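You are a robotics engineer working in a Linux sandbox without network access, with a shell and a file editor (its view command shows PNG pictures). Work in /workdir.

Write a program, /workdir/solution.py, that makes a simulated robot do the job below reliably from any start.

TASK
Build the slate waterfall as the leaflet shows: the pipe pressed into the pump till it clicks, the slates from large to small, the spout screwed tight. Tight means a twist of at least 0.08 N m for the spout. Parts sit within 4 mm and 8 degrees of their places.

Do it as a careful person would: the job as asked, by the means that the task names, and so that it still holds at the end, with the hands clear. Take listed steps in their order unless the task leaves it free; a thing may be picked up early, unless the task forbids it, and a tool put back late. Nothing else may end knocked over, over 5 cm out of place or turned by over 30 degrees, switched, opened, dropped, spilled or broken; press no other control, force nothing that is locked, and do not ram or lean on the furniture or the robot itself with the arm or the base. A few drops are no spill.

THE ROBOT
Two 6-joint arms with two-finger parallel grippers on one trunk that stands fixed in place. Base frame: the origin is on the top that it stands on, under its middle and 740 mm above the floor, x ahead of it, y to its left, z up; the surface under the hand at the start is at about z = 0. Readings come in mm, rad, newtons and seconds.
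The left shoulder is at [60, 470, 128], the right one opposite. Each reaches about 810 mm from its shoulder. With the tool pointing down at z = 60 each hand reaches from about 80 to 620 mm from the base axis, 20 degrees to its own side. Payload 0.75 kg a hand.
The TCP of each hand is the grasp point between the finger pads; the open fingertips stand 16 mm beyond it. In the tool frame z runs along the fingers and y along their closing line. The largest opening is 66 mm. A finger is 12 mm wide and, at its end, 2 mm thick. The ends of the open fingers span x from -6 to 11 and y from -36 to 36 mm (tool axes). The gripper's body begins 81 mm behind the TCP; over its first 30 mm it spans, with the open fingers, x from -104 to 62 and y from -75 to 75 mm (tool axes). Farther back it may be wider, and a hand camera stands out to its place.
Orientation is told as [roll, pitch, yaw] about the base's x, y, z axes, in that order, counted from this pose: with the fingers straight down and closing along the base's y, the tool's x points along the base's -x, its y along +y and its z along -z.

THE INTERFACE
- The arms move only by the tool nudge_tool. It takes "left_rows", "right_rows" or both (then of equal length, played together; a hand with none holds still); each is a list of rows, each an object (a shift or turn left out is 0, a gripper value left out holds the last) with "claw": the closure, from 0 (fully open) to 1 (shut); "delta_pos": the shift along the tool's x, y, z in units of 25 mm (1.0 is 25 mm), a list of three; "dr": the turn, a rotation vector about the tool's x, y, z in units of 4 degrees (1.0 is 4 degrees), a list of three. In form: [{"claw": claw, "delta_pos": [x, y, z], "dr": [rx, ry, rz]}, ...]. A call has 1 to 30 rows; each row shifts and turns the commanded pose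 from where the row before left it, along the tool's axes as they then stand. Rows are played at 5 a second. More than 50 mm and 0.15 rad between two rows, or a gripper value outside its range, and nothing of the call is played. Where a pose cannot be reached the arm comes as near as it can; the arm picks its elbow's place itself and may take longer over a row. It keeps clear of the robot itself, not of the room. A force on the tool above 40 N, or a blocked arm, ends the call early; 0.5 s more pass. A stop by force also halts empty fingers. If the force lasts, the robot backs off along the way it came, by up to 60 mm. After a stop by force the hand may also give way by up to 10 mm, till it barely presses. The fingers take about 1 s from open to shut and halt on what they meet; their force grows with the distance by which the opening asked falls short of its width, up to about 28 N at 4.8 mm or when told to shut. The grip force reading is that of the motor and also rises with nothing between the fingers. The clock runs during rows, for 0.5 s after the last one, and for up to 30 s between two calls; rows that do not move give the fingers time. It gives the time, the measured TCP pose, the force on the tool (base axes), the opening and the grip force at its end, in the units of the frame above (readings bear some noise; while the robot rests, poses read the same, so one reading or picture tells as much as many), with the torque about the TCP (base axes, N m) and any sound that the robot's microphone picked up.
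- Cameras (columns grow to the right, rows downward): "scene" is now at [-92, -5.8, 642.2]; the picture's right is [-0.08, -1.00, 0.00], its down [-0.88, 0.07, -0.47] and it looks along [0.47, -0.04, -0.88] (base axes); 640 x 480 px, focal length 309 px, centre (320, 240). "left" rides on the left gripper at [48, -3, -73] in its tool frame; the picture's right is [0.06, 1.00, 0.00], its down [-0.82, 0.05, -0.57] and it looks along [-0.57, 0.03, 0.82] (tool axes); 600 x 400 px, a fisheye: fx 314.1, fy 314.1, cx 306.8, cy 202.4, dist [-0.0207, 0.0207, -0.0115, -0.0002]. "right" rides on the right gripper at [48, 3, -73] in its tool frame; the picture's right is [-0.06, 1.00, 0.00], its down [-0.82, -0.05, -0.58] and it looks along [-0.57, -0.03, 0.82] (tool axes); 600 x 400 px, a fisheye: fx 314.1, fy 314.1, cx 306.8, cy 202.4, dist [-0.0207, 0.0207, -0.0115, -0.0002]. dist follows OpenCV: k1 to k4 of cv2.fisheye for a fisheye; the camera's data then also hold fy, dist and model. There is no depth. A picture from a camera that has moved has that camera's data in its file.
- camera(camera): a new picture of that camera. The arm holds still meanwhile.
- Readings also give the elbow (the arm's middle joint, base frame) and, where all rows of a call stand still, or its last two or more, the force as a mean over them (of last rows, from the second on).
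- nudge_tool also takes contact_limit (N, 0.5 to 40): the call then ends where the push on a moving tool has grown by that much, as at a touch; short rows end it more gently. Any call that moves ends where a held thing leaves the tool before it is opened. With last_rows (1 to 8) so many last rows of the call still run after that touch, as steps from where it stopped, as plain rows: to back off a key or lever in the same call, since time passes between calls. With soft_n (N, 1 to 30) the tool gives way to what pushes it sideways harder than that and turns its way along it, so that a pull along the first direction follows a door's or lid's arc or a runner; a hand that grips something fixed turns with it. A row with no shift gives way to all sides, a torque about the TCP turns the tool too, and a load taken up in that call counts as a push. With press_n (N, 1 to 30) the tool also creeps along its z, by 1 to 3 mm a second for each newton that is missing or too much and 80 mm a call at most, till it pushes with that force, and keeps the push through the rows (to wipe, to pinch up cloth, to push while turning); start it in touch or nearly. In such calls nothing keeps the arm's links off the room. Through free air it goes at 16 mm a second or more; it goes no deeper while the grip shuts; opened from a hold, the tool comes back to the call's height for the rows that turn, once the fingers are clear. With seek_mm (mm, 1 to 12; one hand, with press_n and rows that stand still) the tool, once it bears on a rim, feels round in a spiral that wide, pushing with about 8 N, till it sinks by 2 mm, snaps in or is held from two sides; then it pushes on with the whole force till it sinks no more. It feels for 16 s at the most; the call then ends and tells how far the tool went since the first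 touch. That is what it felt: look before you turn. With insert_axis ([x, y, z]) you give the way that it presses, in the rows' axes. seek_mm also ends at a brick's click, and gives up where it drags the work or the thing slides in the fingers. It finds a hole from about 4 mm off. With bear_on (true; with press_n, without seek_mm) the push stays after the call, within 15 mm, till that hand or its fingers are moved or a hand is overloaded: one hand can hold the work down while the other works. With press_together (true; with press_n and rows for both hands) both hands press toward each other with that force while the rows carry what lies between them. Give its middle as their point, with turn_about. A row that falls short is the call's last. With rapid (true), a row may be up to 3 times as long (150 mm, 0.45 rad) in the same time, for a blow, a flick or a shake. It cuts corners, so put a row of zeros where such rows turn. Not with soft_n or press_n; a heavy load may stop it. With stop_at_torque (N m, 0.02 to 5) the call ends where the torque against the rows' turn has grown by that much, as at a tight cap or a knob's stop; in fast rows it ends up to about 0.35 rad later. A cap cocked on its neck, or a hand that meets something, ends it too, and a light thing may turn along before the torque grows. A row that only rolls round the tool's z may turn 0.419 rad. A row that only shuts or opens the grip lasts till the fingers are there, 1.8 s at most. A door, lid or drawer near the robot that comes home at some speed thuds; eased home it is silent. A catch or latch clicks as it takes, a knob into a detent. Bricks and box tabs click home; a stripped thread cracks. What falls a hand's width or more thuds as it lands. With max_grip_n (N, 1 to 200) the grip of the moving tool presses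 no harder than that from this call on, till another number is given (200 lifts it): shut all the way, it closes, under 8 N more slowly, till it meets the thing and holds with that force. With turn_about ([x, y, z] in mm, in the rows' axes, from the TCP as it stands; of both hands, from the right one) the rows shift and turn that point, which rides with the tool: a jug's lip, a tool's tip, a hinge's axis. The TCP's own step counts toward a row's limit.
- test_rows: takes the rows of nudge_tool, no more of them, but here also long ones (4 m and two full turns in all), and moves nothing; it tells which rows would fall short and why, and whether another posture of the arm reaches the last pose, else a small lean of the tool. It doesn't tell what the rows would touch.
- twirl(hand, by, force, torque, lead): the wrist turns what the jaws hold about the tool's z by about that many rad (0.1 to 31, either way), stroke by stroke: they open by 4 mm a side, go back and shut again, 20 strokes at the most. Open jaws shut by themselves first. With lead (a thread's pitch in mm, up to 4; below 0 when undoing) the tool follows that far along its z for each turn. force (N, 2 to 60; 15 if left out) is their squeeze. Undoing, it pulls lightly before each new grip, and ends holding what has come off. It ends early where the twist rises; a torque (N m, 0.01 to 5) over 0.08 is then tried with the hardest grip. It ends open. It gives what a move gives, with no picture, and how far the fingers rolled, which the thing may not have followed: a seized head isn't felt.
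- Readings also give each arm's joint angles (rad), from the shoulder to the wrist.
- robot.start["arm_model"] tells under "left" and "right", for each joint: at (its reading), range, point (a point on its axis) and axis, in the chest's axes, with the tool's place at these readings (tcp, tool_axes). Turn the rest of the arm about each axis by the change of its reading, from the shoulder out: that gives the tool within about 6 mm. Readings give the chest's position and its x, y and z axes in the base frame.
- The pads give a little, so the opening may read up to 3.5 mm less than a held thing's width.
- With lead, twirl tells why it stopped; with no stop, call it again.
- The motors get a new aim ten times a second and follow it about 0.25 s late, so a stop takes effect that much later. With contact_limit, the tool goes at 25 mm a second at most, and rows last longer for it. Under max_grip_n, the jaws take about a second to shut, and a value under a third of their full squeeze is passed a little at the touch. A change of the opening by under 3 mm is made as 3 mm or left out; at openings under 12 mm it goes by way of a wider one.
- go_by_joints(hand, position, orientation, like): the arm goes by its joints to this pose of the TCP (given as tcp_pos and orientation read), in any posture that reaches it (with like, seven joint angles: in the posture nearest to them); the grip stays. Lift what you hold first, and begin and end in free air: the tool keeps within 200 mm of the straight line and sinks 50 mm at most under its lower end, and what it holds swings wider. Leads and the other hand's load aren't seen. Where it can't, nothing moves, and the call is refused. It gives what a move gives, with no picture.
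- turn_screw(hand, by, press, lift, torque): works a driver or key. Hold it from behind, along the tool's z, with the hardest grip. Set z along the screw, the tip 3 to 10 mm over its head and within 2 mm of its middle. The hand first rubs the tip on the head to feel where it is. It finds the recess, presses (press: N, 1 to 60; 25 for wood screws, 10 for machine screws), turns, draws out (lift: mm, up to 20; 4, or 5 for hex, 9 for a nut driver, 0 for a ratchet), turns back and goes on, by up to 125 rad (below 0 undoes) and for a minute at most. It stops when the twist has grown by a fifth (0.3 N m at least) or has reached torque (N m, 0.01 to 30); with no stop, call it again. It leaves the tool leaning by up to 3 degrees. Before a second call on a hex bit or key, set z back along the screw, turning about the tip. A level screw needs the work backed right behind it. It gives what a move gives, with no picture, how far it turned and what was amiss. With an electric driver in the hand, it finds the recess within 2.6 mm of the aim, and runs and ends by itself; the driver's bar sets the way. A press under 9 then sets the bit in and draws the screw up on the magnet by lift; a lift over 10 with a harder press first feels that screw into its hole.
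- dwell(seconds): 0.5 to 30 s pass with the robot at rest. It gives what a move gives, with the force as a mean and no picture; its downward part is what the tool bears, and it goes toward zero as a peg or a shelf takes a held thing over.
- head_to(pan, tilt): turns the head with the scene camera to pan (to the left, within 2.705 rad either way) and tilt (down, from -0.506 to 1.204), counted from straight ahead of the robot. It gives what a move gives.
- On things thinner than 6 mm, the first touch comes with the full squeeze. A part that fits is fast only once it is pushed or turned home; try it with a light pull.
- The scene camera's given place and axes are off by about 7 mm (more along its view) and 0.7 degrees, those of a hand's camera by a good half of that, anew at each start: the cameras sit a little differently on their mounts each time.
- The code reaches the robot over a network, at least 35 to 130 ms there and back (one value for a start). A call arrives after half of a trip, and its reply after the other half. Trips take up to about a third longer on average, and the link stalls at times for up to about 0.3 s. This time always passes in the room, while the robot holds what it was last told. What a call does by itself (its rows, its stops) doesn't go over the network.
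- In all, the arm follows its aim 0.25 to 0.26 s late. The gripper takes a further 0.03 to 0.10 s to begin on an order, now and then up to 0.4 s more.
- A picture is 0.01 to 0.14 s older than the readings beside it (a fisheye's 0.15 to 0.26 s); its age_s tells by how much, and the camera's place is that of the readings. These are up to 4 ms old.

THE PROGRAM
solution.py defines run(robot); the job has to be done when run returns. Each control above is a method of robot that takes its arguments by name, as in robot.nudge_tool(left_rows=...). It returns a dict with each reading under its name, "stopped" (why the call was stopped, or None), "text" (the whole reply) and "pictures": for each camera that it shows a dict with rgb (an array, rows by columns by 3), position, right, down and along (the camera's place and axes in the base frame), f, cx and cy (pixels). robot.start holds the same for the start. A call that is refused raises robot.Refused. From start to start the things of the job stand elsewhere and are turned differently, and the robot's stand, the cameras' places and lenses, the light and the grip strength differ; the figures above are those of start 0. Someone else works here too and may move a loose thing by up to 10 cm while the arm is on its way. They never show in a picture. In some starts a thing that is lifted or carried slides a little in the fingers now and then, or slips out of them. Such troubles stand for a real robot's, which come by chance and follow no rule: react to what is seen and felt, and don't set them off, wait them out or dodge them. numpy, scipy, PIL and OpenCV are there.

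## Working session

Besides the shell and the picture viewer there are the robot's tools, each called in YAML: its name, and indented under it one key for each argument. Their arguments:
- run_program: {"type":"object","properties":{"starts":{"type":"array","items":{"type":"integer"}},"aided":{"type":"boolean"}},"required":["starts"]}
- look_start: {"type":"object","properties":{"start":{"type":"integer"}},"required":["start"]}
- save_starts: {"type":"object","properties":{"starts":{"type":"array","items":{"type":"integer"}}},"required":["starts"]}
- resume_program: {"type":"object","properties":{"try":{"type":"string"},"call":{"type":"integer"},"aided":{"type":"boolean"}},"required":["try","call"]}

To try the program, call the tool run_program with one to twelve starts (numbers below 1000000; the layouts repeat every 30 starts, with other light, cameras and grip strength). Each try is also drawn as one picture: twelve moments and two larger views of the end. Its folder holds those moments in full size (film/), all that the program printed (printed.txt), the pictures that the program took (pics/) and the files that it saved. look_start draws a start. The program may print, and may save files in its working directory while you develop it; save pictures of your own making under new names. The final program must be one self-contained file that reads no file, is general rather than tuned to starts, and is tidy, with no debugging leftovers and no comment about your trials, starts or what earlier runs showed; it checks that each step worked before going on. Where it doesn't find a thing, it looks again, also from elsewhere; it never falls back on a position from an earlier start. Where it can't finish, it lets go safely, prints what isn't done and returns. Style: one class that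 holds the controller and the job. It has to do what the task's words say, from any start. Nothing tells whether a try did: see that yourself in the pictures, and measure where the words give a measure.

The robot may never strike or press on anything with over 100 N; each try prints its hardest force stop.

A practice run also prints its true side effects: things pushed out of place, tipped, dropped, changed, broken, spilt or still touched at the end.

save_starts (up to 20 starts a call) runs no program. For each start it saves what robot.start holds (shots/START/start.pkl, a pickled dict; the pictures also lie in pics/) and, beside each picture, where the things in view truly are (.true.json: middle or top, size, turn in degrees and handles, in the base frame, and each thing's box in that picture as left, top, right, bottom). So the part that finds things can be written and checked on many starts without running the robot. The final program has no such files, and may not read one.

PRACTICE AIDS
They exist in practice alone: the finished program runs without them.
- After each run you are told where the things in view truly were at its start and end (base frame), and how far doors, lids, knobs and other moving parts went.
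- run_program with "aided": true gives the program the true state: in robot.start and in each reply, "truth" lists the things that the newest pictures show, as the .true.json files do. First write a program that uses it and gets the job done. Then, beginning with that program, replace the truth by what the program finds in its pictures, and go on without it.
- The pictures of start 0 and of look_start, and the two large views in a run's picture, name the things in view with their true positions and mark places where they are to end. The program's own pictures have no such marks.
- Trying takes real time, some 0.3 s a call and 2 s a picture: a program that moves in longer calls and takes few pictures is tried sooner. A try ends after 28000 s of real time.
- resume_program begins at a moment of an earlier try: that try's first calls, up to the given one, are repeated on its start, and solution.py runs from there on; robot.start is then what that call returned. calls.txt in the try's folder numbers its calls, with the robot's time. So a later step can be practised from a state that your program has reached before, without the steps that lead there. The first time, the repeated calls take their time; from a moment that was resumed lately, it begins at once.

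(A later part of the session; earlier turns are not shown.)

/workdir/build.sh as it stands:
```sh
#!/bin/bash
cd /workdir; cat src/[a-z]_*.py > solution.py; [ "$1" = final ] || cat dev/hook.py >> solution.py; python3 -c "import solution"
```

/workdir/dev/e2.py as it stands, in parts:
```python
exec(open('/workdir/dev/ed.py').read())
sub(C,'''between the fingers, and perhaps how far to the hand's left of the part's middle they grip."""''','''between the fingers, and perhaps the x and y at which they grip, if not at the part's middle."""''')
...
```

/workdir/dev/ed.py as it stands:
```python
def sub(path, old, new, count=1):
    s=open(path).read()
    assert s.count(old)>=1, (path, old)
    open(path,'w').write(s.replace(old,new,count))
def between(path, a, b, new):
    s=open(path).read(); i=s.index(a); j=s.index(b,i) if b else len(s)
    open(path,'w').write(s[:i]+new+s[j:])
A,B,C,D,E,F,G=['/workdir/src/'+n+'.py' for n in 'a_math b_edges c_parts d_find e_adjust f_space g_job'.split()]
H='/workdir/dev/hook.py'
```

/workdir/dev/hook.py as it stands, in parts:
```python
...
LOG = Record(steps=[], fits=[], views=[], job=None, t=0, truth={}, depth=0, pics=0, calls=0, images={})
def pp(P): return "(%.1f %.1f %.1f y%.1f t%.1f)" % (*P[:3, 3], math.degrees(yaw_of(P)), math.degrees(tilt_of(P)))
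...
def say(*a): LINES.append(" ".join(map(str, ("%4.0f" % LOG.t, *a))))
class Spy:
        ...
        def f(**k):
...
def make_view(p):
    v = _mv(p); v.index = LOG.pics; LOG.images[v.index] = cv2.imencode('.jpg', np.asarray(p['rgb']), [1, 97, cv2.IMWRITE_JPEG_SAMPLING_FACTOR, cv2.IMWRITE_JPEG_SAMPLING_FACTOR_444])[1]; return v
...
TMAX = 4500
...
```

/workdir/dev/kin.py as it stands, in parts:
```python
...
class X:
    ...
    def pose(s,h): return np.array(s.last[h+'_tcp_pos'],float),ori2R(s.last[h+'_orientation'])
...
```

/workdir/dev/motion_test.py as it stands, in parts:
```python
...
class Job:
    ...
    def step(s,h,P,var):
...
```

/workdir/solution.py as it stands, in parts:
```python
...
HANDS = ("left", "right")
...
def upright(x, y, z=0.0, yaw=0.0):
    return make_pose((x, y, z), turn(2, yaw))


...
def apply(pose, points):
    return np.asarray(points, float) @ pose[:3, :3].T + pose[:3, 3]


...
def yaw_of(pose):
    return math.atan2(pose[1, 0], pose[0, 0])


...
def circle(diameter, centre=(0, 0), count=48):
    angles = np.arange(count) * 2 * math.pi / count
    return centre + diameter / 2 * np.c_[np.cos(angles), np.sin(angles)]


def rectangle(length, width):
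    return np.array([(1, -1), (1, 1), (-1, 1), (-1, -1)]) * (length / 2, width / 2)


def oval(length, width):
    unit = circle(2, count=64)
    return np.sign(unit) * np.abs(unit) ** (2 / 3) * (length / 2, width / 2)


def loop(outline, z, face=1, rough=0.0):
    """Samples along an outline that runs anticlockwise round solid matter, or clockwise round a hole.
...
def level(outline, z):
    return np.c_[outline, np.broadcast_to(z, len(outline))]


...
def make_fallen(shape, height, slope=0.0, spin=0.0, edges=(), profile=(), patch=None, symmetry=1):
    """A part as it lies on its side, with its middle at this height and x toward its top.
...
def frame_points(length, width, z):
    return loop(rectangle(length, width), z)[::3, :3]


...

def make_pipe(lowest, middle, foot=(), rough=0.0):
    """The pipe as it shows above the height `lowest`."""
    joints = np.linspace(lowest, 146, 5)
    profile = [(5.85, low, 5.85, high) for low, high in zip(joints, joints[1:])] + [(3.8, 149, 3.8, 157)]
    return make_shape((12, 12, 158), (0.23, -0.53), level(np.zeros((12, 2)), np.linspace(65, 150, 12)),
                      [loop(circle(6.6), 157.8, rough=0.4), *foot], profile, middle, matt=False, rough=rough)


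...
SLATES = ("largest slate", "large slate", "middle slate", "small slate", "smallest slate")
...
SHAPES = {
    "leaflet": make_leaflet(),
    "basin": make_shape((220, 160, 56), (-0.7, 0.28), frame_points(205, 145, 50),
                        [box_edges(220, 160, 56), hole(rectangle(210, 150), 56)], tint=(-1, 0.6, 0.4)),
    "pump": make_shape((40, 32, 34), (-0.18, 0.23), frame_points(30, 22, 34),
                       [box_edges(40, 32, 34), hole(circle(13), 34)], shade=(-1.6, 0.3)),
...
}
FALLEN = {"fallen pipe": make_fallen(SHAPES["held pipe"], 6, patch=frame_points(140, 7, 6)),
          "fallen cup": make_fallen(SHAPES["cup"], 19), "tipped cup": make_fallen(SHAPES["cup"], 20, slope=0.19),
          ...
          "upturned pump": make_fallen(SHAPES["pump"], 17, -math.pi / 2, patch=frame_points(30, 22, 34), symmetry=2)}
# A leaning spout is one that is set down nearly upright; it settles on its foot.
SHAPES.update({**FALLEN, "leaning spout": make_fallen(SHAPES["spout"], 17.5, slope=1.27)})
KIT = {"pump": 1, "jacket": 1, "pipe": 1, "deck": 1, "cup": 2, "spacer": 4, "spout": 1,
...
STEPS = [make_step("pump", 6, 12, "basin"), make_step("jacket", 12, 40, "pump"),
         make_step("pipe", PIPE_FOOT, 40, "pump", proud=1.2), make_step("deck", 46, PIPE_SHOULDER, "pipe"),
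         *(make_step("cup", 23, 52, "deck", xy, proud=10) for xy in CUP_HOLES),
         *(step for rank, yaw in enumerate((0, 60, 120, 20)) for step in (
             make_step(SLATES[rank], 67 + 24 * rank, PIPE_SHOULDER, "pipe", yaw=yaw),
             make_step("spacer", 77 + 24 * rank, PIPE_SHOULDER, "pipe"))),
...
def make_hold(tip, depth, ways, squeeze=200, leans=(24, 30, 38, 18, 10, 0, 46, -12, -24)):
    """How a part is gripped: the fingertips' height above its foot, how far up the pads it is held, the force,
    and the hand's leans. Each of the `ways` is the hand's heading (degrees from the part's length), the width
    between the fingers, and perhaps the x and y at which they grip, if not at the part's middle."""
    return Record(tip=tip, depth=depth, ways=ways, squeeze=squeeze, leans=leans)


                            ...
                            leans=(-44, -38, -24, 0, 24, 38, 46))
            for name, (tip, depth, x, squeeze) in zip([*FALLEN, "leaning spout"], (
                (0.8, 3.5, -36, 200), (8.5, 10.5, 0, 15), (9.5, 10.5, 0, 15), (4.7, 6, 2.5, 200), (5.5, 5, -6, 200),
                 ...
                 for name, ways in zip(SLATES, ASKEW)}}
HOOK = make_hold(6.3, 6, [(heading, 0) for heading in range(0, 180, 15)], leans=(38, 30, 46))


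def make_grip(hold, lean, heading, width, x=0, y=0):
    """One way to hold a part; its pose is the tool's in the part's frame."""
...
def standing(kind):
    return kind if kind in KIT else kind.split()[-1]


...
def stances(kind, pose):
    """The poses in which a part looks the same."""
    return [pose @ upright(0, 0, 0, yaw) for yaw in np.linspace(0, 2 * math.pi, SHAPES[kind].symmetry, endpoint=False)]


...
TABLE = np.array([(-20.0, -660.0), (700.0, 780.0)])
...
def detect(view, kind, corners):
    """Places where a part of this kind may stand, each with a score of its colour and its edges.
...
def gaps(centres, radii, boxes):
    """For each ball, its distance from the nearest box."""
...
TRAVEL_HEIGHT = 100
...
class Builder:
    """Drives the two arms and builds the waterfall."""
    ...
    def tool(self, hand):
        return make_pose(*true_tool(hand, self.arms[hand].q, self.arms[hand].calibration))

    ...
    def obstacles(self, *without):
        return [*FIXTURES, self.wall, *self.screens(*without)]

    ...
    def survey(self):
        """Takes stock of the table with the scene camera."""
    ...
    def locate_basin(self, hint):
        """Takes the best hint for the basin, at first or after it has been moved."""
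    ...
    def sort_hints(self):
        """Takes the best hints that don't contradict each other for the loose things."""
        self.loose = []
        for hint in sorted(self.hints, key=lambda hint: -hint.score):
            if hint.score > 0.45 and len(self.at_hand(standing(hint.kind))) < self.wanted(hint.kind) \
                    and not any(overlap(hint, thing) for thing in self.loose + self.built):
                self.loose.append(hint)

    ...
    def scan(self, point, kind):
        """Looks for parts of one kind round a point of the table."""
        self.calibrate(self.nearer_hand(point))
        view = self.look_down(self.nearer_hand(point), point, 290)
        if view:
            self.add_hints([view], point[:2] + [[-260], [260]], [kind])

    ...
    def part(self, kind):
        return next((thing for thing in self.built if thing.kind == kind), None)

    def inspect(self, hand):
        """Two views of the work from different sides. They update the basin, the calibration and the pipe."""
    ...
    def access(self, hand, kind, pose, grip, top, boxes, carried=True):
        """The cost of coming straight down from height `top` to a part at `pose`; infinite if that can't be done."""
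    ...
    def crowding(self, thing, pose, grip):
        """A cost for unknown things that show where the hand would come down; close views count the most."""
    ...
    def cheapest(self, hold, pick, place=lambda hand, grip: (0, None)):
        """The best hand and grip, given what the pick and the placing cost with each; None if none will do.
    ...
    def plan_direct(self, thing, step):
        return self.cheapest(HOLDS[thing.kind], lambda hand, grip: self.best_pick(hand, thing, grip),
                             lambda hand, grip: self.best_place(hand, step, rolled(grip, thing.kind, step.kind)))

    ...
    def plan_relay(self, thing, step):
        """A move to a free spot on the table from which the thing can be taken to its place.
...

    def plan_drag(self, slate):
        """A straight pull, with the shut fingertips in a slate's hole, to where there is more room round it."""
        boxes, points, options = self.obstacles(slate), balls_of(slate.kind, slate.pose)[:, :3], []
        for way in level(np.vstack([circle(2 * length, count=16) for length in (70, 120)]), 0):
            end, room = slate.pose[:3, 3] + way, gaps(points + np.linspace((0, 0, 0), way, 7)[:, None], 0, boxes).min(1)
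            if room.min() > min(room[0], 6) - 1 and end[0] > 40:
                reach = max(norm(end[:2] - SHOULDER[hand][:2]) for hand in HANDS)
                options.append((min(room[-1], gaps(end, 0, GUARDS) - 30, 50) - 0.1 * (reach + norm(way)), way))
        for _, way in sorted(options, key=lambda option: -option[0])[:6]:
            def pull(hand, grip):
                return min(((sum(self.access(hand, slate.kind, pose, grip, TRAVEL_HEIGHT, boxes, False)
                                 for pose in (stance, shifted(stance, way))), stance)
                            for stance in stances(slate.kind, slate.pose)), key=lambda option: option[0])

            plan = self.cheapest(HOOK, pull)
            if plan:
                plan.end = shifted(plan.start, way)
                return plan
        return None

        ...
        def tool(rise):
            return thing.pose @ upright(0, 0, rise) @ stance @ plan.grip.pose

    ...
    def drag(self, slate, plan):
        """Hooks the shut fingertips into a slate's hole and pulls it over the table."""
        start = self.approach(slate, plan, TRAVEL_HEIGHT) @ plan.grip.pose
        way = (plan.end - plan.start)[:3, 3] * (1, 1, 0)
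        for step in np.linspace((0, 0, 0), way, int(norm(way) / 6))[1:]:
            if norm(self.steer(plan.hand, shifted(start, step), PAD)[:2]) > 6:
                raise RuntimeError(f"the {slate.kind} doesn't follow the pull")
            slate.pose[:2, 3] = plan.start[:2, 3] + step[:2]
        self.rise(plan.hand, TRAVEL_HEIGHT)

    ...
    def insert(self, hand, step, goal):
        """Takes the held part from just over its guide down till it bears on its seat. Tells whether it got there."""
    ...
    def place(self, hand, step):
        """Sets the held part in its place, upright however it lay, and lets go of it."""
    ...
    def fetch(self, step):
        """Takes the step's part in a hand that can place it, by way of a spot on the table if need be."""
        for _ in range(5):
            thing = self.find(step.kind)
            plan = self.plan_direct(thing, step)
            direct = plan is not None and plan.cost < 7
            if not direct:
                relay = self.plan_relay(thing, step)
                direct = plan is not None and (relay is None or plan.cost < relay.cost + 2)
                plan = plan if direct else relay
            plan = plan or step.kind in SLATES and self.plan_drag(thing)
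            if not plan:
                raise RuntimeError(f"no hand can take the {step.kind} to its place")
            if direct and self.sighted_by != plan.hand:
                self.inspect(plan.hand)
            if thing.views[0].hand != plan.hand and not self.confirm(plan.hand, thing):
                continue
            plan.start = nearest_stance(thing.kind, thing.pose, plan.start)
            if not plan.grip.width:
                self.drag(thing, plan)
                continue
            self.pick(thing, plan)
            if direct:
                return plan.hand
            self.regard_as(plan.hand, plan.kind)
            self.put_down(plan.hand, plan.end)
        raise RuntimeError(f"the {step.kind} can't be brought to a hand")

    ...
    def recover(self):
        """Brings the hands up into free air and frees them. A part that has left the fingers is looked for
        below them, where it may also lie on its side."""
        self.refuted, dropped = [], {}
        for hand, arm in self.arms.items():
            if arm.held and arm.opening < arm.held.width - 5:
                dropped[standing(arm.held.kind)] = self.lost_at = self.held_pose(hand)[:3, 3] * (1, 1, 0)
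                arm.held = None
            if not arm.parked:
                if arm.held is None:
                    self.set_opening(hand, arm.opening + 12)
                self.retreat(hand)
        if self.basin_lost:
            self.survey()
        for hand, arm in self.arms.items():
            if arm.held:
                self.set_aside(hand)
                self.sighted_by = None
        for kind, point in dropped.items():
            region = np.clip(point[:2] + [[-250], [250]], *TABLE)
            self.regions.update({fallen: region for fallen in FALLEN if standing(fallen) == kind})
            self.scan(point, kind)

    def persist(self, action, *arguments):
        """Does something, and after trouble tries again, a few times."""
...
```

View /workdir/view/a.png

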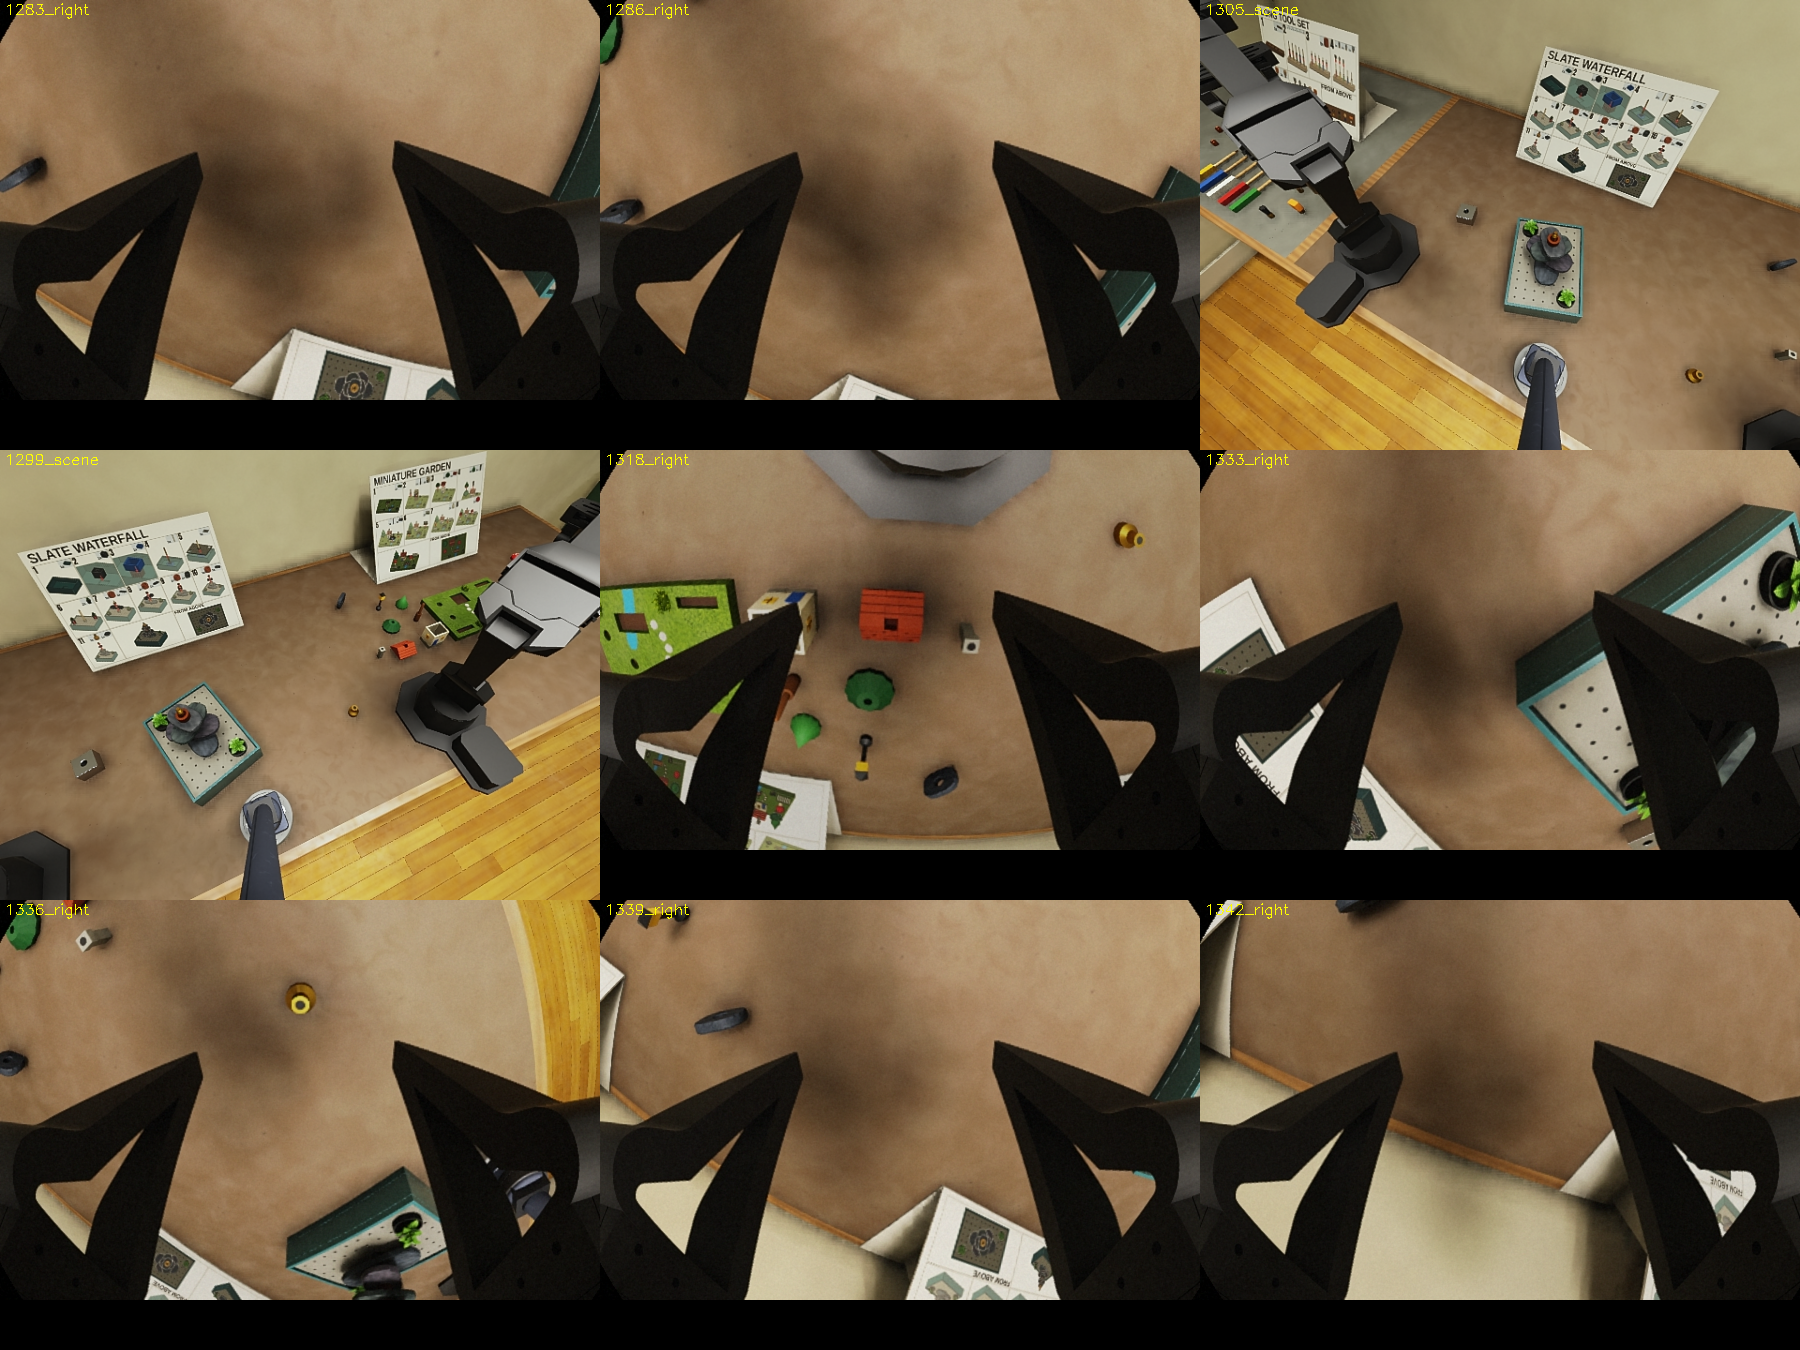

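```bash
cd /workdir; rm -rf src_088; cp -r src src_088; cat > /tmp/e1.py <<'EOF'
exec(open('/workdir/dev/ed.py').read())
sub(C, '''def make_pipe(lowest,''', '''def make_on_edge(slate):
    """A slate that has come to rest on its long edge."""
    length, width, _ = slate.size
    back = [loop(oval(length - 1.5, width - 1), 0.5, -1, rough=0.8), loop(circle(13.6)[::-1], 0.7, -1)]
    patch = np.c_[np.zeros(len(slate.patch)), slate.patch[:, :2] + (0, width / 2)]
    return make_fallen(slate, width / 2, spin=math.pi / 2, edges=back, patch=patch, symmetry=2)


def make_pipe(lowest,''')
sub(C, '''# A leaning spout is one that is set down nearly upright; it settles on its foot.
SHAPES.update({**FALLEN, "leaning spout"''', '''ON_EDGE = {f"fallen {name}": make_on_edge(SHAPES[name]) for name in SLATES}
FALLEN = {**ON_SIDE, **ON_EDGE}
# A leaning spout is one that is set down nearly upright; it settles on its foot.
SHAPES.update({**FALLEN, "leaning spout"''')
between(C, 'FALLEN = {"fallen pipe"', 'ON_EDGE = {', '''ON_SIDE = {"fallen pipe": make_fallen(SHAPES["held pipe"], 6, patch=frame_points(140, 7, 6)),
           "fallen cup": make_fallen(SHAPES["cup"], 19), "tipped cup": make_fallen(SHAPES["cup"], 20, slope=0.19),
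           "fallen spacer": make_fallen(SHAPES["spacer"], 12, edges=[loop(circle(14.4)[::-1], 0, -1)], symmetry=2),
           **{name: make_fallen(SHAPES["spout"], height, slope, edges=[loop(circle(8.5)[::-1], 0, -1)],
                                profile=[(6.3, 16, 5, 23)])
              for name, height, slope in (("fallen spout", 12.5, 0), ("tipped spout", 11, -0.3))},
           "fallen pump": make_fallen(SHAPES["pump"], 16, spin=math.pi / 2, patch=frame_points(24, 30, 32)),
           "tipped pump": make_fallen(SHAPES["pump"], 20, patch=frame_points(24, 22, 40)),
           "upturned pump": make_fallen(SHAPES["pump"], 17, -math.pi / 2, patch=frame_points(30, 22, 34), symmetry=2)}
''')
sub(C, 'zip([*FALLEN, "leaning spout"]', 'zip([*ON_SIDE, "leaning spout"]')
sub(C, 'kind.split()[-1]', 'kind.split(maxsplit=1)[-1]')
sub(C, '''leans=(38, 30, 46))
''', '''leans=(38, 30, 46))
PRODS = {name: make_hold(0.7 * shape.size[2], 6, [(heading, 0, -21) for heading in range(-90, 91, 30)])
         for name, shape in ON_EDGE.items()}
''')
sub(G, '''    def plan_drag(self, slate):''', '''    def plan_move(self, thing, step):
        """The best next move with a thing, and whether that takes it straight to its place."""
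        if thing.kind in ON_EDGE:
            return self.plan_topple(thing), False
        plan = self.plan_direct(thing, step)
        if plan and plan.cost < 7:
            return plan, True
        relay = self.plan_relay(thing, step)
        if plan and (relay is None or plan.cost < relay.cost + 2):
            return plan, True
        return relay or step.kind in SLATES and self.plan_drag(thing), False

    def plan_topple(self, slate):
        """A push with the shut fingertips that lays a slate flat from its edge, toward the side with more room."""
        boxes, others, push = self.obstacles(), self.obstacles(slate), upright(32, 0)
        length, width = SHAPES[slate.kind].size[1:]

        def cost(hand, grip, stance):
            landing = apply(stance, level(rectangle(width, length) + (width / 2 + 5, 0), 5))
            return (self.access(hand, slate.kind, stance, grip, TRAVEL_HEIGHT, boxes, False)
                    + self.access(hand, slate.kind, stance @ push, grip, TRAVEL_HEIGHT, others, False)
                    + self.crowding(slate, stance @ push, grip) + max(0, 15 - gaps(landing, 0, others).min()))

        plan = self.cheapest(PRODS[slate.kind], lambda hand, grip: min(
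            ((cost(hand, grip, stance), stance) for stance in stances(slate.kind, slate.pose)),
            key=lambda option: option[0]))
        if plan:
            plan.end = plan.start @ push
        return plan

    def plan_drag(self, slate):''')
between(G, '''            plan = self.plan_direct(thing, step)
            direct = plan is not None and plan.cost < 7''', '''            if not plan:
                raise RuntimeError(f"no hand can take''', '''            plan, direct = self.plan_move(thing, step)
''')
sub(G, '"""Hooks the shut fingertips into a slate\'s hole and pulls it over the table."""', '"""Moves a slate over the table with the shut fingertips: pulls it by its hole, or pushes it off its edge."""')
sub(G, "doesn't follow the pull", "doesn't follow the fingers")
EOF
python3 /tmp/e1.py; ./build.sh final; cat > /tmp/t1.py <<'EOF'
import sys,json,time; sys.path.insert(0,'/workdir')
from solution import *
np.set_printoptions(precision=1,suppress=True)
run='/workdir/runs/089_start373/pics/'
def load(n):
    p=json.load(open(run+n+'.json')); p['rgb']=cv2.imread(run+n+'.png')[...,::-1]
    v=make_view(p); v.hand=None if 'scene' in n else n.split('_')[1]; return v
for n,c in [('1275_right',(481,-415)),('1299_scene',(481,-415)),('1302_scene',(481,-415)),('1305_scene',(481,-415)),('1318_right',(481,-415)),('1339_right',(481,-415)),('1249_right',(411,-378)),('1254_right',(411,-378)),('007_scene',(411,-378))]:
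    v=load(n)
    for k in ('smallest slate','fallen smallest slate'):
        t=time.time(); f=detect(v,k,np.array(c)+[[-70],[70]])
        print(n,k,[(h.pose[:2,3].round().tolist(),round(math.degrees(yaw_of(h.pose))),round(float(h.support),2),round(float(h.score),2)) for h in f[:2]],'%.1f'%(time.time()-t))
EOF
python3 /tmp/t1.py; sed -n 80,200p dev/hook.py; ls -t dev/exp* | head -3; cat $(ls -t dev/exp* | head -1)
```

```text
1275_right smallest slate [([502.0, -416.0], 142, 0.38, 0.38), ([491.0, -406.0], 34, 0.29, 0.29)] 0.1
1275_right fallen smallest slate [([490.0, -405.0], 42, 0.91, 0.82), ([490.0, -405.0], 43, 0.9, 0.81)] 0.2
1299_scene smallest slate [([475.0, -397.0], 58, 0.51, 0.22), ([473.0, -396.0], 159, 0.44, 0.22)] 0.1
1299_scene fallen smallest slate [([486.0, -412.0], 42, 0.72, 0.65), ([490.0, -421.0], 56, 0.6, 0.48)] 0.1
1302_scene smallest slate [([512.0, -424.0], 149, 0.37, 0.26), ([483.0, -413.0], 114, 0.38, 0.2)] 0.1
1302_scene fallen smallest slate [([480.0, -408.0], 49, 0.73, 0.66), ([493.0, -427.0], 52, 0.59, 0.52)] 0.1
1305_scene smallest slate [([474.0, -407.0], 156, 0.41, 0.2), ([516.0, -426.0], 129, 0.32, 0.2)] 0.1
1305_scene fallen smallest slate [([479.0, -412.0], 47, 0.81, 0.73), ([499.0, -435.0], 39, 0.76, 0.68)] 0.1
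1318_right smallest slate [([536.0, -409.0], 142, 0.61, 0.61), ([529.0, -403.0], 119, 0.42, 0.42)] 0.1
1318_right fallen smallest slate [([502.0, -414.0], 40, 0.86, 0.78), ([501.0, -414.0], 41, 0.78, 0.71)] 0.1
1339_right smallest slate [([496.0, -405.0], 162, 0.22, 0.22), ([486.0, -404.0], 19, 0.28, 0.22)] 0.1
1339_right fallen smallest slate [([491.0, -411.0], 44, 0.79, 0.71), ([487.0, -408.0], -136, 0.66, 0.6)] 0.2
1249_right smallest slate [([418.0, -379.0], 88, 0.82, 0.82), ([418.0, -379.0], 89, 0.79, 0.79)] 0.2
1249_right fallen smallest slate [([430.0, -305.0], 133, 0.59, 0.47), ([418.0, -378.0], 19, 0.5, 0.45)] 0.6
1254_right smallest slate [([408.0, -376.0], 92, 0.81, 0.81), ([408.0, -378.0], 88, 0.63, 0.63)] 0.2
1254_right fallen smallest slate [([334.0, -450.0], 148, 0.76, 0.68), ([478.0, -466.0], 24, 0.75, 0.61)] 0.6
007_scene smallest slate [([414.0, -375.0], 85, 0.92, 0.92), ([414.0, -375.0], 86, 0.92, 0.92)] 0.2
007_scene fallen smallest slate [([409.0, -369.0], 162, 0.69, 0.62), ([409.0, -369.0], -19, 0.69, 0.62)] 0.2
def restore(robot, blob):
    import io, base64, zlib
    class U(pickle.Unpickler):
        def persistent_load(_, p): return None if p == "view" else STEPS[int(p[4:])]
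    s = Builder.__new__(Builder); s.__dict__.update(U(io.BytesIO(zlib.decompress(base64.b64decode(blob)))).load()); s.robot = robot; s.overviews = []; s.__dict__.setdefault("lost_at", None); s.__dict__.setdefault("regions", dict.fromkeys(KIT, TABLE)); LOG.job = s
    return s
_comp = Builder.complete
def complete(s, st):
    if LOG.t > TMAX: raise Abort("too long")
    if not s.setbacks: checkpoint(s, "%02d" % [id(x) for x in STEPS].index(id(st)))
    say("install ======== " + st.kind); return _comp(s, st)
Builder.complete = complete
TMAX = 4500
_tight = Builder.tighten
def tighten(s, t):
    checkpoint(s, "tight"); return _tight(s, t)
Builder.tighten = tighten
_rec = Builder.recover
def recover(s):
    LOG.rec = getattr(LOG, "rec", 0) + (LOG.depth > 0 or bool(s.setbacks))
    if LOG.rec > MAXREC: raise Abort("too many recoveries")
    return _rec(s)
MAXREC = 8
Builder.recover = recover
trace("plan_direct", None, None) ; trace("plan_relay", None, plan_text)
trace("pick", lambda s, t, p, *a: t.kind + " " + plan_text(s, p), lambda s, r, t, p, *a: "width %.1f" % s.arms[p.hand].opening)
trace("measure", None, lambda s, r, v, t: "%s seen %s #%d sup %.2f rel %s" % (t.kind, t.seen, LOG.best.n, LOG.best.support, pp(inverse(s.basin.pose) @ t.pose)))
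trace("straighten", None, lambda s, r, t: r); trace("fasten"); trace("landed", None, lambda s, r, st: r); trace("resolve", None, lambda s, r, t, k: "%s %s #%d" % (r, t.kind, len(LOG.fits))); trace("withdraw"); trace("align"); trace("give_up", lambda s, h: h); trace("drag", lambda s, t, p: t.kind + " " + plan_text(s, p), flush_later); trace("complete"); trace("begin"); trace("plan_regrip", None, plan_text); trace("review", None, lambda s, r, t: r and "FAULT " + r); trace("turn_back", lambda s, t: pp(t.pose), flush_later); trace("tighten", None, lambda s, r, t: s.tight)
trace("press_home", None, lambda s, r, h: s.clicked); trace("put_down", lambda s, h, p: pp(p)); trace("place", lambda s, h, st: h); trace("recover", lambda s: ""); trace("fetch")
_steer = Builder.steer
STEPLOG = []
def steer(s, h, pose, point=(0, 0, 0), *aa, **k):
    a = s.arms[h]; rec = dict(t=LOG.t, hand=h, aim0=a.aim.copy(), q0=a.q.copy(), wanted=s.joints_for(h, pose), held=a.held and a.held.kind, trim=a.trim.copy())
    r = _steer(s, h, pose, point, *aa, **k); rec.update(aim=a.aim.copy(), q=a.q.copy(), miss=r, force=a.force); LOG.steps.append(rec); STEPLOG.append("%.0f:%.1f,%.1f,%.1f|%.0f" % (apply(pose, point)[2], *r, s.arms[h].force[2])); return r
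Builder.steer = steer
def flush(s, r, *a, **k):
    t = " ".join(STEPLOG if len(STEPLOG) < 14 else STEPLOG[2:9] + [".."] + STEPLOG[-5:]); STEPLOG.clear(); return ("CONTACT " if r else "") + t
trace("lower", None, flush); trace("ease_in", None, lambda s, r, h, *a: str(r) + pp(s.held_pose(h)))
trace("stroke", None, lambda s, r, *a: STEPLOG.clear() or " ".join("%.0f" % (100 * x) for x in r[0]) + " @%d" % r[1])
def _enter_text(s, r, *a):
    t = "%s after %d steps: " % (r, len(STEPLOG)) + " ".join(STEPLOG[-14:]); STEPLOG.clear(); return t
trace("enter", None, _enter_text)
trace("insert", None, lambda s, r, h, st, g: "%s rel %s" % (r, pp(inverse(g) @ s.held_pose(h))))
def _hold_text(s, r, h, *a, **k):
    d = inverse(LOG.before) @ s.arms[h].held.pose
    return ("ASKEW " if s.arms[h].held.askew else "") + "#%d sup %.2f moved %s %s at %s w%.1f" % (len(LOG.fits) - 1, s.arms[h].held.support or 0, d[:3, 3], np.degrees(to_rotvec(d[:3, :3])), pp(s.held_pose(h)), s.arms[h].opening)
_ch = Builder.check_hold
def check_hold(s, h, *a, **k):
    LOG.before = s.arms[h].held.pose; return _ch(s, h, *a, **k)
Builder.check_hold = check_hold
trace("check_hold", None, _hold_text)
_bf = Builder.best_fit
def best_fit(s, *a):
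    LOG.prev = getattr(LOG, "best", None); LOG.best = _bf(s, *a); return LOG.best
Builder.best_fit = best_fit
_tf, _pm = tell_face, pump_markings
def tell_face(views, pose, screens):
    global pump_markings
    ev = []; n = len(LOG.fits)
    def pump_markings(v, p): ev.append(_pm(v, p)); return ev[-1]
    r = _tf(views, pose, screens); pump_markings = _pm; m = len(views); Fs = LOG.fits[n:]
    sc = sorted(((sum(Fs[i + j]["support"] + 1.5 * ev[i + j] for j in range(m)), i) for i in range(0, len(ev), m)), reverse=True)
    say("face", r[0], m, "views", " ".join("%s/%.0f#%d:%.2f" % (Fs[i]["kind"][:3], math.degrees(yaw_of(Fs[i]["pose"])), n + i, v) for v, i in sc[:5]))
    return r
_sc = Builder.sight_closely
def sight_closely(s, v, t):
    p = t.pose
    try: _sc(s, v, t)
    finally:
        d = inverse(p) @ t.pose
        say("closely", t.kind, "joint #%d %.2f alone #%d %.2f" % (LOG.prev.n, LOG.prev.matches[-1].agree.mean(), LOG.best.n, LOG.best.support), "ALONE" if t.pose is LOG.best.pose else "", "moved", d[:3, 3], np.degrees(to_rotvec(d[:3, :3])))
Builder.sight_closely = sight_closely
_sf = Builder.sight_foot
def sight_foot(s, h, e):
    p = s.arms[h].held.pose; _sf(s, h, e); d = inverse(p) @ s.arms[h].held.pose
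    say("foot", flush(s, None), "excess %.1f #%d %.2f" % (e, LOG.best.n, LOG.best.support), "moved", d[:3, 3], np.degrees(to_rotvec(d[:3, :3])))
Builder.sight_foot = sight_foot
_so = Builder.set_opening
def set_opening(s, h, w, **k):
    if STEPLOG: say("steps", flush(s, None))
    return _so(s, h, w, **k)
Builder.set_opening = set_opening
_adjust = adjust
def adjust(S, c):
    r = _adjust(S, c); LOG.rms = r; return r
_cal = Builder.calibrate
def calibrate(s, h):
    had = bool(s.arms[h].sightings); _cal(s, h)
    if not had: say("calibrated", h, np.round(LOG.rms, 2).tolist(), np.degrees(s.arms[h].calibration[:6]), s.arms[h].calibration[6:9])
Builder.calibrate = calibrate
_run = run
def run(robot):
    t0 = time.process_time()
    try: _run(Spy(robot))
    except (Exception, Abort) as e: print(repr(e) if isinstance(e, (RuntimeError, Abort)) else traceback.format_exc()[-700:])
    pickle.dump((LOG.fits, LOG.images), open("fits.pkl", "wb")); pickle.dump(LOG.steps, open("steps.pkl", "wb")); open("log.txt", "w").write("\n".join(LINES) + "\n"); print("rec", getattr(LOG, "rec", 0), "tests", getattr(LOG, "tests", 0), "END t=%.0f cpu=%.0f pics=%d mem=%d" % (LOG.t, time.process_time() - t0, LOG.pics, __import__("resource").getrusage(0).ru_maxrss // 1000))
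dev/exp22.py
dev/exp21.py
dev/exp20.py
def _run(robot):
    s=restore(robot,BLOB); s.setbacks=[]; s.note(robot.start); LOG.job=s
    for a in s.arms.values(): a.aim=a.q; a.parked=np.abs(a.q-PARKED['left' if a is s.arms['left'] else 'right']).max()<0.1; a.trim=np.zeros((2,6))
    t=robot.start['time_s']; slid=-3.6 if t<430 else -8.3 if t<500 else -10.1
    h='left'; a=s.arms[h]; g=make_grip(HOLDS['pipe'],41,0,12); s.rezero(h)
    s.forget(s.at_hand('pipe')[0]); s.stands=[Record(kind='stand',pose=upright(245.6,263.6,0,math.radians(-135)))]
    a.held=Record(kind='pipe',pose=inverse(g.pose)@upright(0,-.5,slid),width=10.8,grip=g,support=.9)
    first=[True]
    def go():
        if first:
            first.pop(); s.place(h,STEPS[2])
        s.complete(STEPS[2])
    s.persist(go); print('clicked',s.clicked,s.remarks)
```

```bash
cd /workdir; python3 - <<'EOF'
import json,numpy as np
p=json.load(open('runs/089_start373/pics/1275_right.json')); o=np.array(p['position']); a=np.array(p['along']); print(o-a*o[2]/a[2])
EOF
cat > dev/exp23.py <<'EOF'
def _run(robot):
    st = dict(robot.dwell(seconds=0.5)); st["pictures"] = {h: robot.camera(camera=h)["pictures"][h] for h in HANDS}
    robot.start = st; global TMAX; TMAX = 3500
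    s = Builder(robot); LOG.job = s
    point = s.tool("right")[:3, 3] * (1, 1, 0)
    s.survey()
    for step in STEPS[:-2]: s.built.append(Record(kind=step.kind, pose=s.basin.pose @ step.place, step=step))
    s.clicked = True; s.sort_hints()
    s.inspect("right")
    kind = SLATES[-1]
    region = np.clip(point[:2] + [[-250], [250]], *TABLE); say("region", region.tolist())
    s.regions.update({fallen: region for fallen in FALLEN if standing(fallen) == kind})
    s.scan(point, kind)
    say("loose", [(t.kind, pp(t.pose), round(float(t.score), 2)) for t in s.loose])
    for step in STEPS[-2:]: s.persist(s.complete, step)
    s.persist(s.align, s.part(SLATES[-1])); s.persist(s.withdraw); print(s.remarks or "built")
EOF
cat src/[a-z]_*.py dev/hook.py dev/exp23.py > solution.py; python3 -c "import solution"
```

```text
[ 323.51622549 -138.49824755    0.        ]
```

resume_program:
  try: "089_start373"
  call: 1214

```text
start 373: the program ran to its end; ended at 1491 s after 14 calls; force stops 0; side effects: none; picture: runs/090_start373/film.png
truly, at the start (base frame, mm): waterfall basin middle [206.0, 77.0, 28.0], turned 19.0 degrees; cordless pump middle [265.0, 468.0, 17.0], turned 177.0 degrees; filter jacket middle [472.0, 198.0, 13.0], turned 91.0 degrees; basin deck middle [443.0, 486.0, 11.0], turned 68.0 degrees; largest slate middle [304.0, -213.0, 5.0], turned 14.0 degrees; spacer middle [235.0, -329.0, 7.0], turned -175.0 degrees; large slate middle [449.0, -169.0, 5.0], turned -120.0 degrees; spacer middle [184.0, -406.0, 7.0], turned 24.0 degrees; middle slate middle [431.0, -44.0, 5.0], turned -76.0 degrees; spacer middle [223.0, -132.0, 7.0], turned 177.0 degrees; small slate middle [487.0, -417.0, 5.0], turned 88.0 degrees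; spacer middle [548.0, -221.0, 7.0], turned 0.0 degrees; smallest slate middle [411.0, -378.0, 5.0], turned -92.0 degrees; plant cup middle [508.0, -321.0, 33.0], turned 175.0 degrees; plant cup middle [361.0, -308.0, 33.0], turned 123.0 degrees; riser pipe middle [254.0, 324.0, 84.0], turned -76.0 degrees
truly, at the end (base frame, mm): waterfall basin middle [206.0, 77.0, 28.0], turned 19.0 degrees; basin deck middle [206.0, 78.0, 57.0], turned -161.0 degrees; largest slate middle [207.0, 78.0, 72.0], turned 18.0 degrees; large slate middle [207.0, 78.0, 96.0], turned 79.0 degrees; middle slate middle [207.0, 78.0, 120.0], turned -42.0 degrees; small slate middle [207.0, 78.0, 144.0], turned 38.0 degrees; spacer middle [206.0, 78.0, 156.0], turned 47.0 degrees; smallest slate middle [481.0, -415.0, 20.0], turned 132.0 degrees; plant cup middle [147.0, 9.0, 56.0], turned -136.0 degrees; plant cup middle [266.0, 146.0, 56.0], turned 86.0 degrees; riser pipe middle [207.0, 78.0, 105.0], turned -43.0 degrees; spout middle [140.0, -271.0, 15.0], turned -105.0 degrees; tamper head middle [155.0, 735.0, 21.0], turned -90.0 degrees; wiper head middle [55.0, 735.0, 23.0], turned -90.0 degrees; rake head middle [105.0, 795.0, 22.0], turned -90.0 degrees; cottage middle [250.0, -585.0, 26.0], turned -90.0 degrees
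RuntimeError("the basin wasn't found")
rec 0 tests 0 END t=1490 cpu=7 pics=5 mem=174
```

```bash
cd /workdir; python3 - <<'EOF'
exec(open('/workdir/dev/ed.py').read())
sub(G, '''            region = np.clip(point[:2] + [[-250], [250]], *TABLE)
''', '''            reach = 350 if kind in SLATES else 250
            region = np.clip(point[:2] + [[-reach], [reach]], *TABLE)
''')
sub(G, "where it may also lie on its side.", "where it may also lie on its side or stand on its edge.")
p='/workdir/dev/exp23.py'
sub(p, '''    point = s.tool("right")[:3, 3] * (1, 1, 0)
''', '''    point = np.array([335., -165, 0])
    s.locate_basin(Record(pose=upright(206, 77, 0, math.radians(19)), score=1))
''')
sub(p, '[[-250], [250]]', '[[-350], [350]]')
EOF
cat src/[a-z]_*.py dev/hook.py dev/exp23.py > solution.py; python3 -c "import solution"
```

```text
(no output)
```

resume_program:
  try: "089_start373"
  call: 1214

```text
start 373: the program ran to its end; ended at 2195 s after 564 calls; force stops 0; side effects: none; picture: runs/091_start373/film.png
truly, at the start (base frame, mm): waterfall basin middle [206.0, 77.0, 28.0], turned 19.0 degrees; cordless pump middle [265.0, 468.0, 17.0], turned 177.0 degrees; filter jacket middle [472.0, 198.0, 13.0], turned 91.0 degrees; basin deck middle [443.0, 486.0, 11.0], turned 68.0 degrees; largest slate middle [304.0, -213.0, 5.0], turned 14.0 degrees; spacer middle [235.0, -329.0, 7.0], turned -175.0 degrees; large slate middle [449.0, -169.0, 5.0], turned -120.0 degrees; spacer middle [184.0, -406.0, 7.0], turned 24.0 degrees; middle slate middle [431.0, -44.0, 5.0], turned -76.0 degrees; spacer middle [223.0, -132.0, 7.0], turned 177.0 degrees; small slate middle [487.0, -417.0, 5.0], turned 88.0 degrees; spacer middle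 [548.0, -221.0, 7.0], turned 0.0 degrees; smallest slate middle [411.0, -378.0, 5.0], turned -92.0 degrees; plant cup middle [508.0, -321.0, 33.0], turned 175.0 degrees; plant cup middle [361.0, -308.0, 33.0], turned 123.0 degrees; riser pipe middle [254.0, 324.0, 84.0], turned -76.0 degrees
truly, at the end (base frame, mm): waterfall basin middle [206.0, 77.0, 28.0], turned 19.0 degrees; basin deck middle [206.0, 78.0, 57.0], turned -162.0 degrees; largest slate middle [207.0, 78.0, 72.0], turned 18.0 degrees; large slate middle [207.0, 78.0, 96.0], turned 79.0 degrees; middle slate middle [207.0, 77.0, 120.0], turned -43.0 degrees; small slate middle [206.0, 78.0, 144.0], turned 37.0 degrees; smallest slate middle [207.0, 78.0, 168.0], turned -73.0 degrees; plant cup middle [147.0, 9.0, 56.0], turned -136.0 degrees; plant cup middle [266.0, 146.0, 56.0], turned 86.0 degrees; spout middle [206.0, 77.0, 189.0], turned -21.0 degrees; wiper head middle [55.0, 735.0, 23.0], turned -90.0 degrees; rake head middle [105.0, 795.0, 22.0], turned -90.0 degrees; cottage middle [250.0, -585.0, 26.0], turned -90.0 degrees; brush head middle [5.0, 795.0, 20.0], turned -90.0 degrees; fir trunk middle [335.0, -595.0, 34.0], turned -90.0 degrees; cottage roof middle [250.0, -490.0, 16.0], turned -90.0 degrees
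built
rec 1 tests 84 END t=2195 cpu=34 pics=52 mem=321
```

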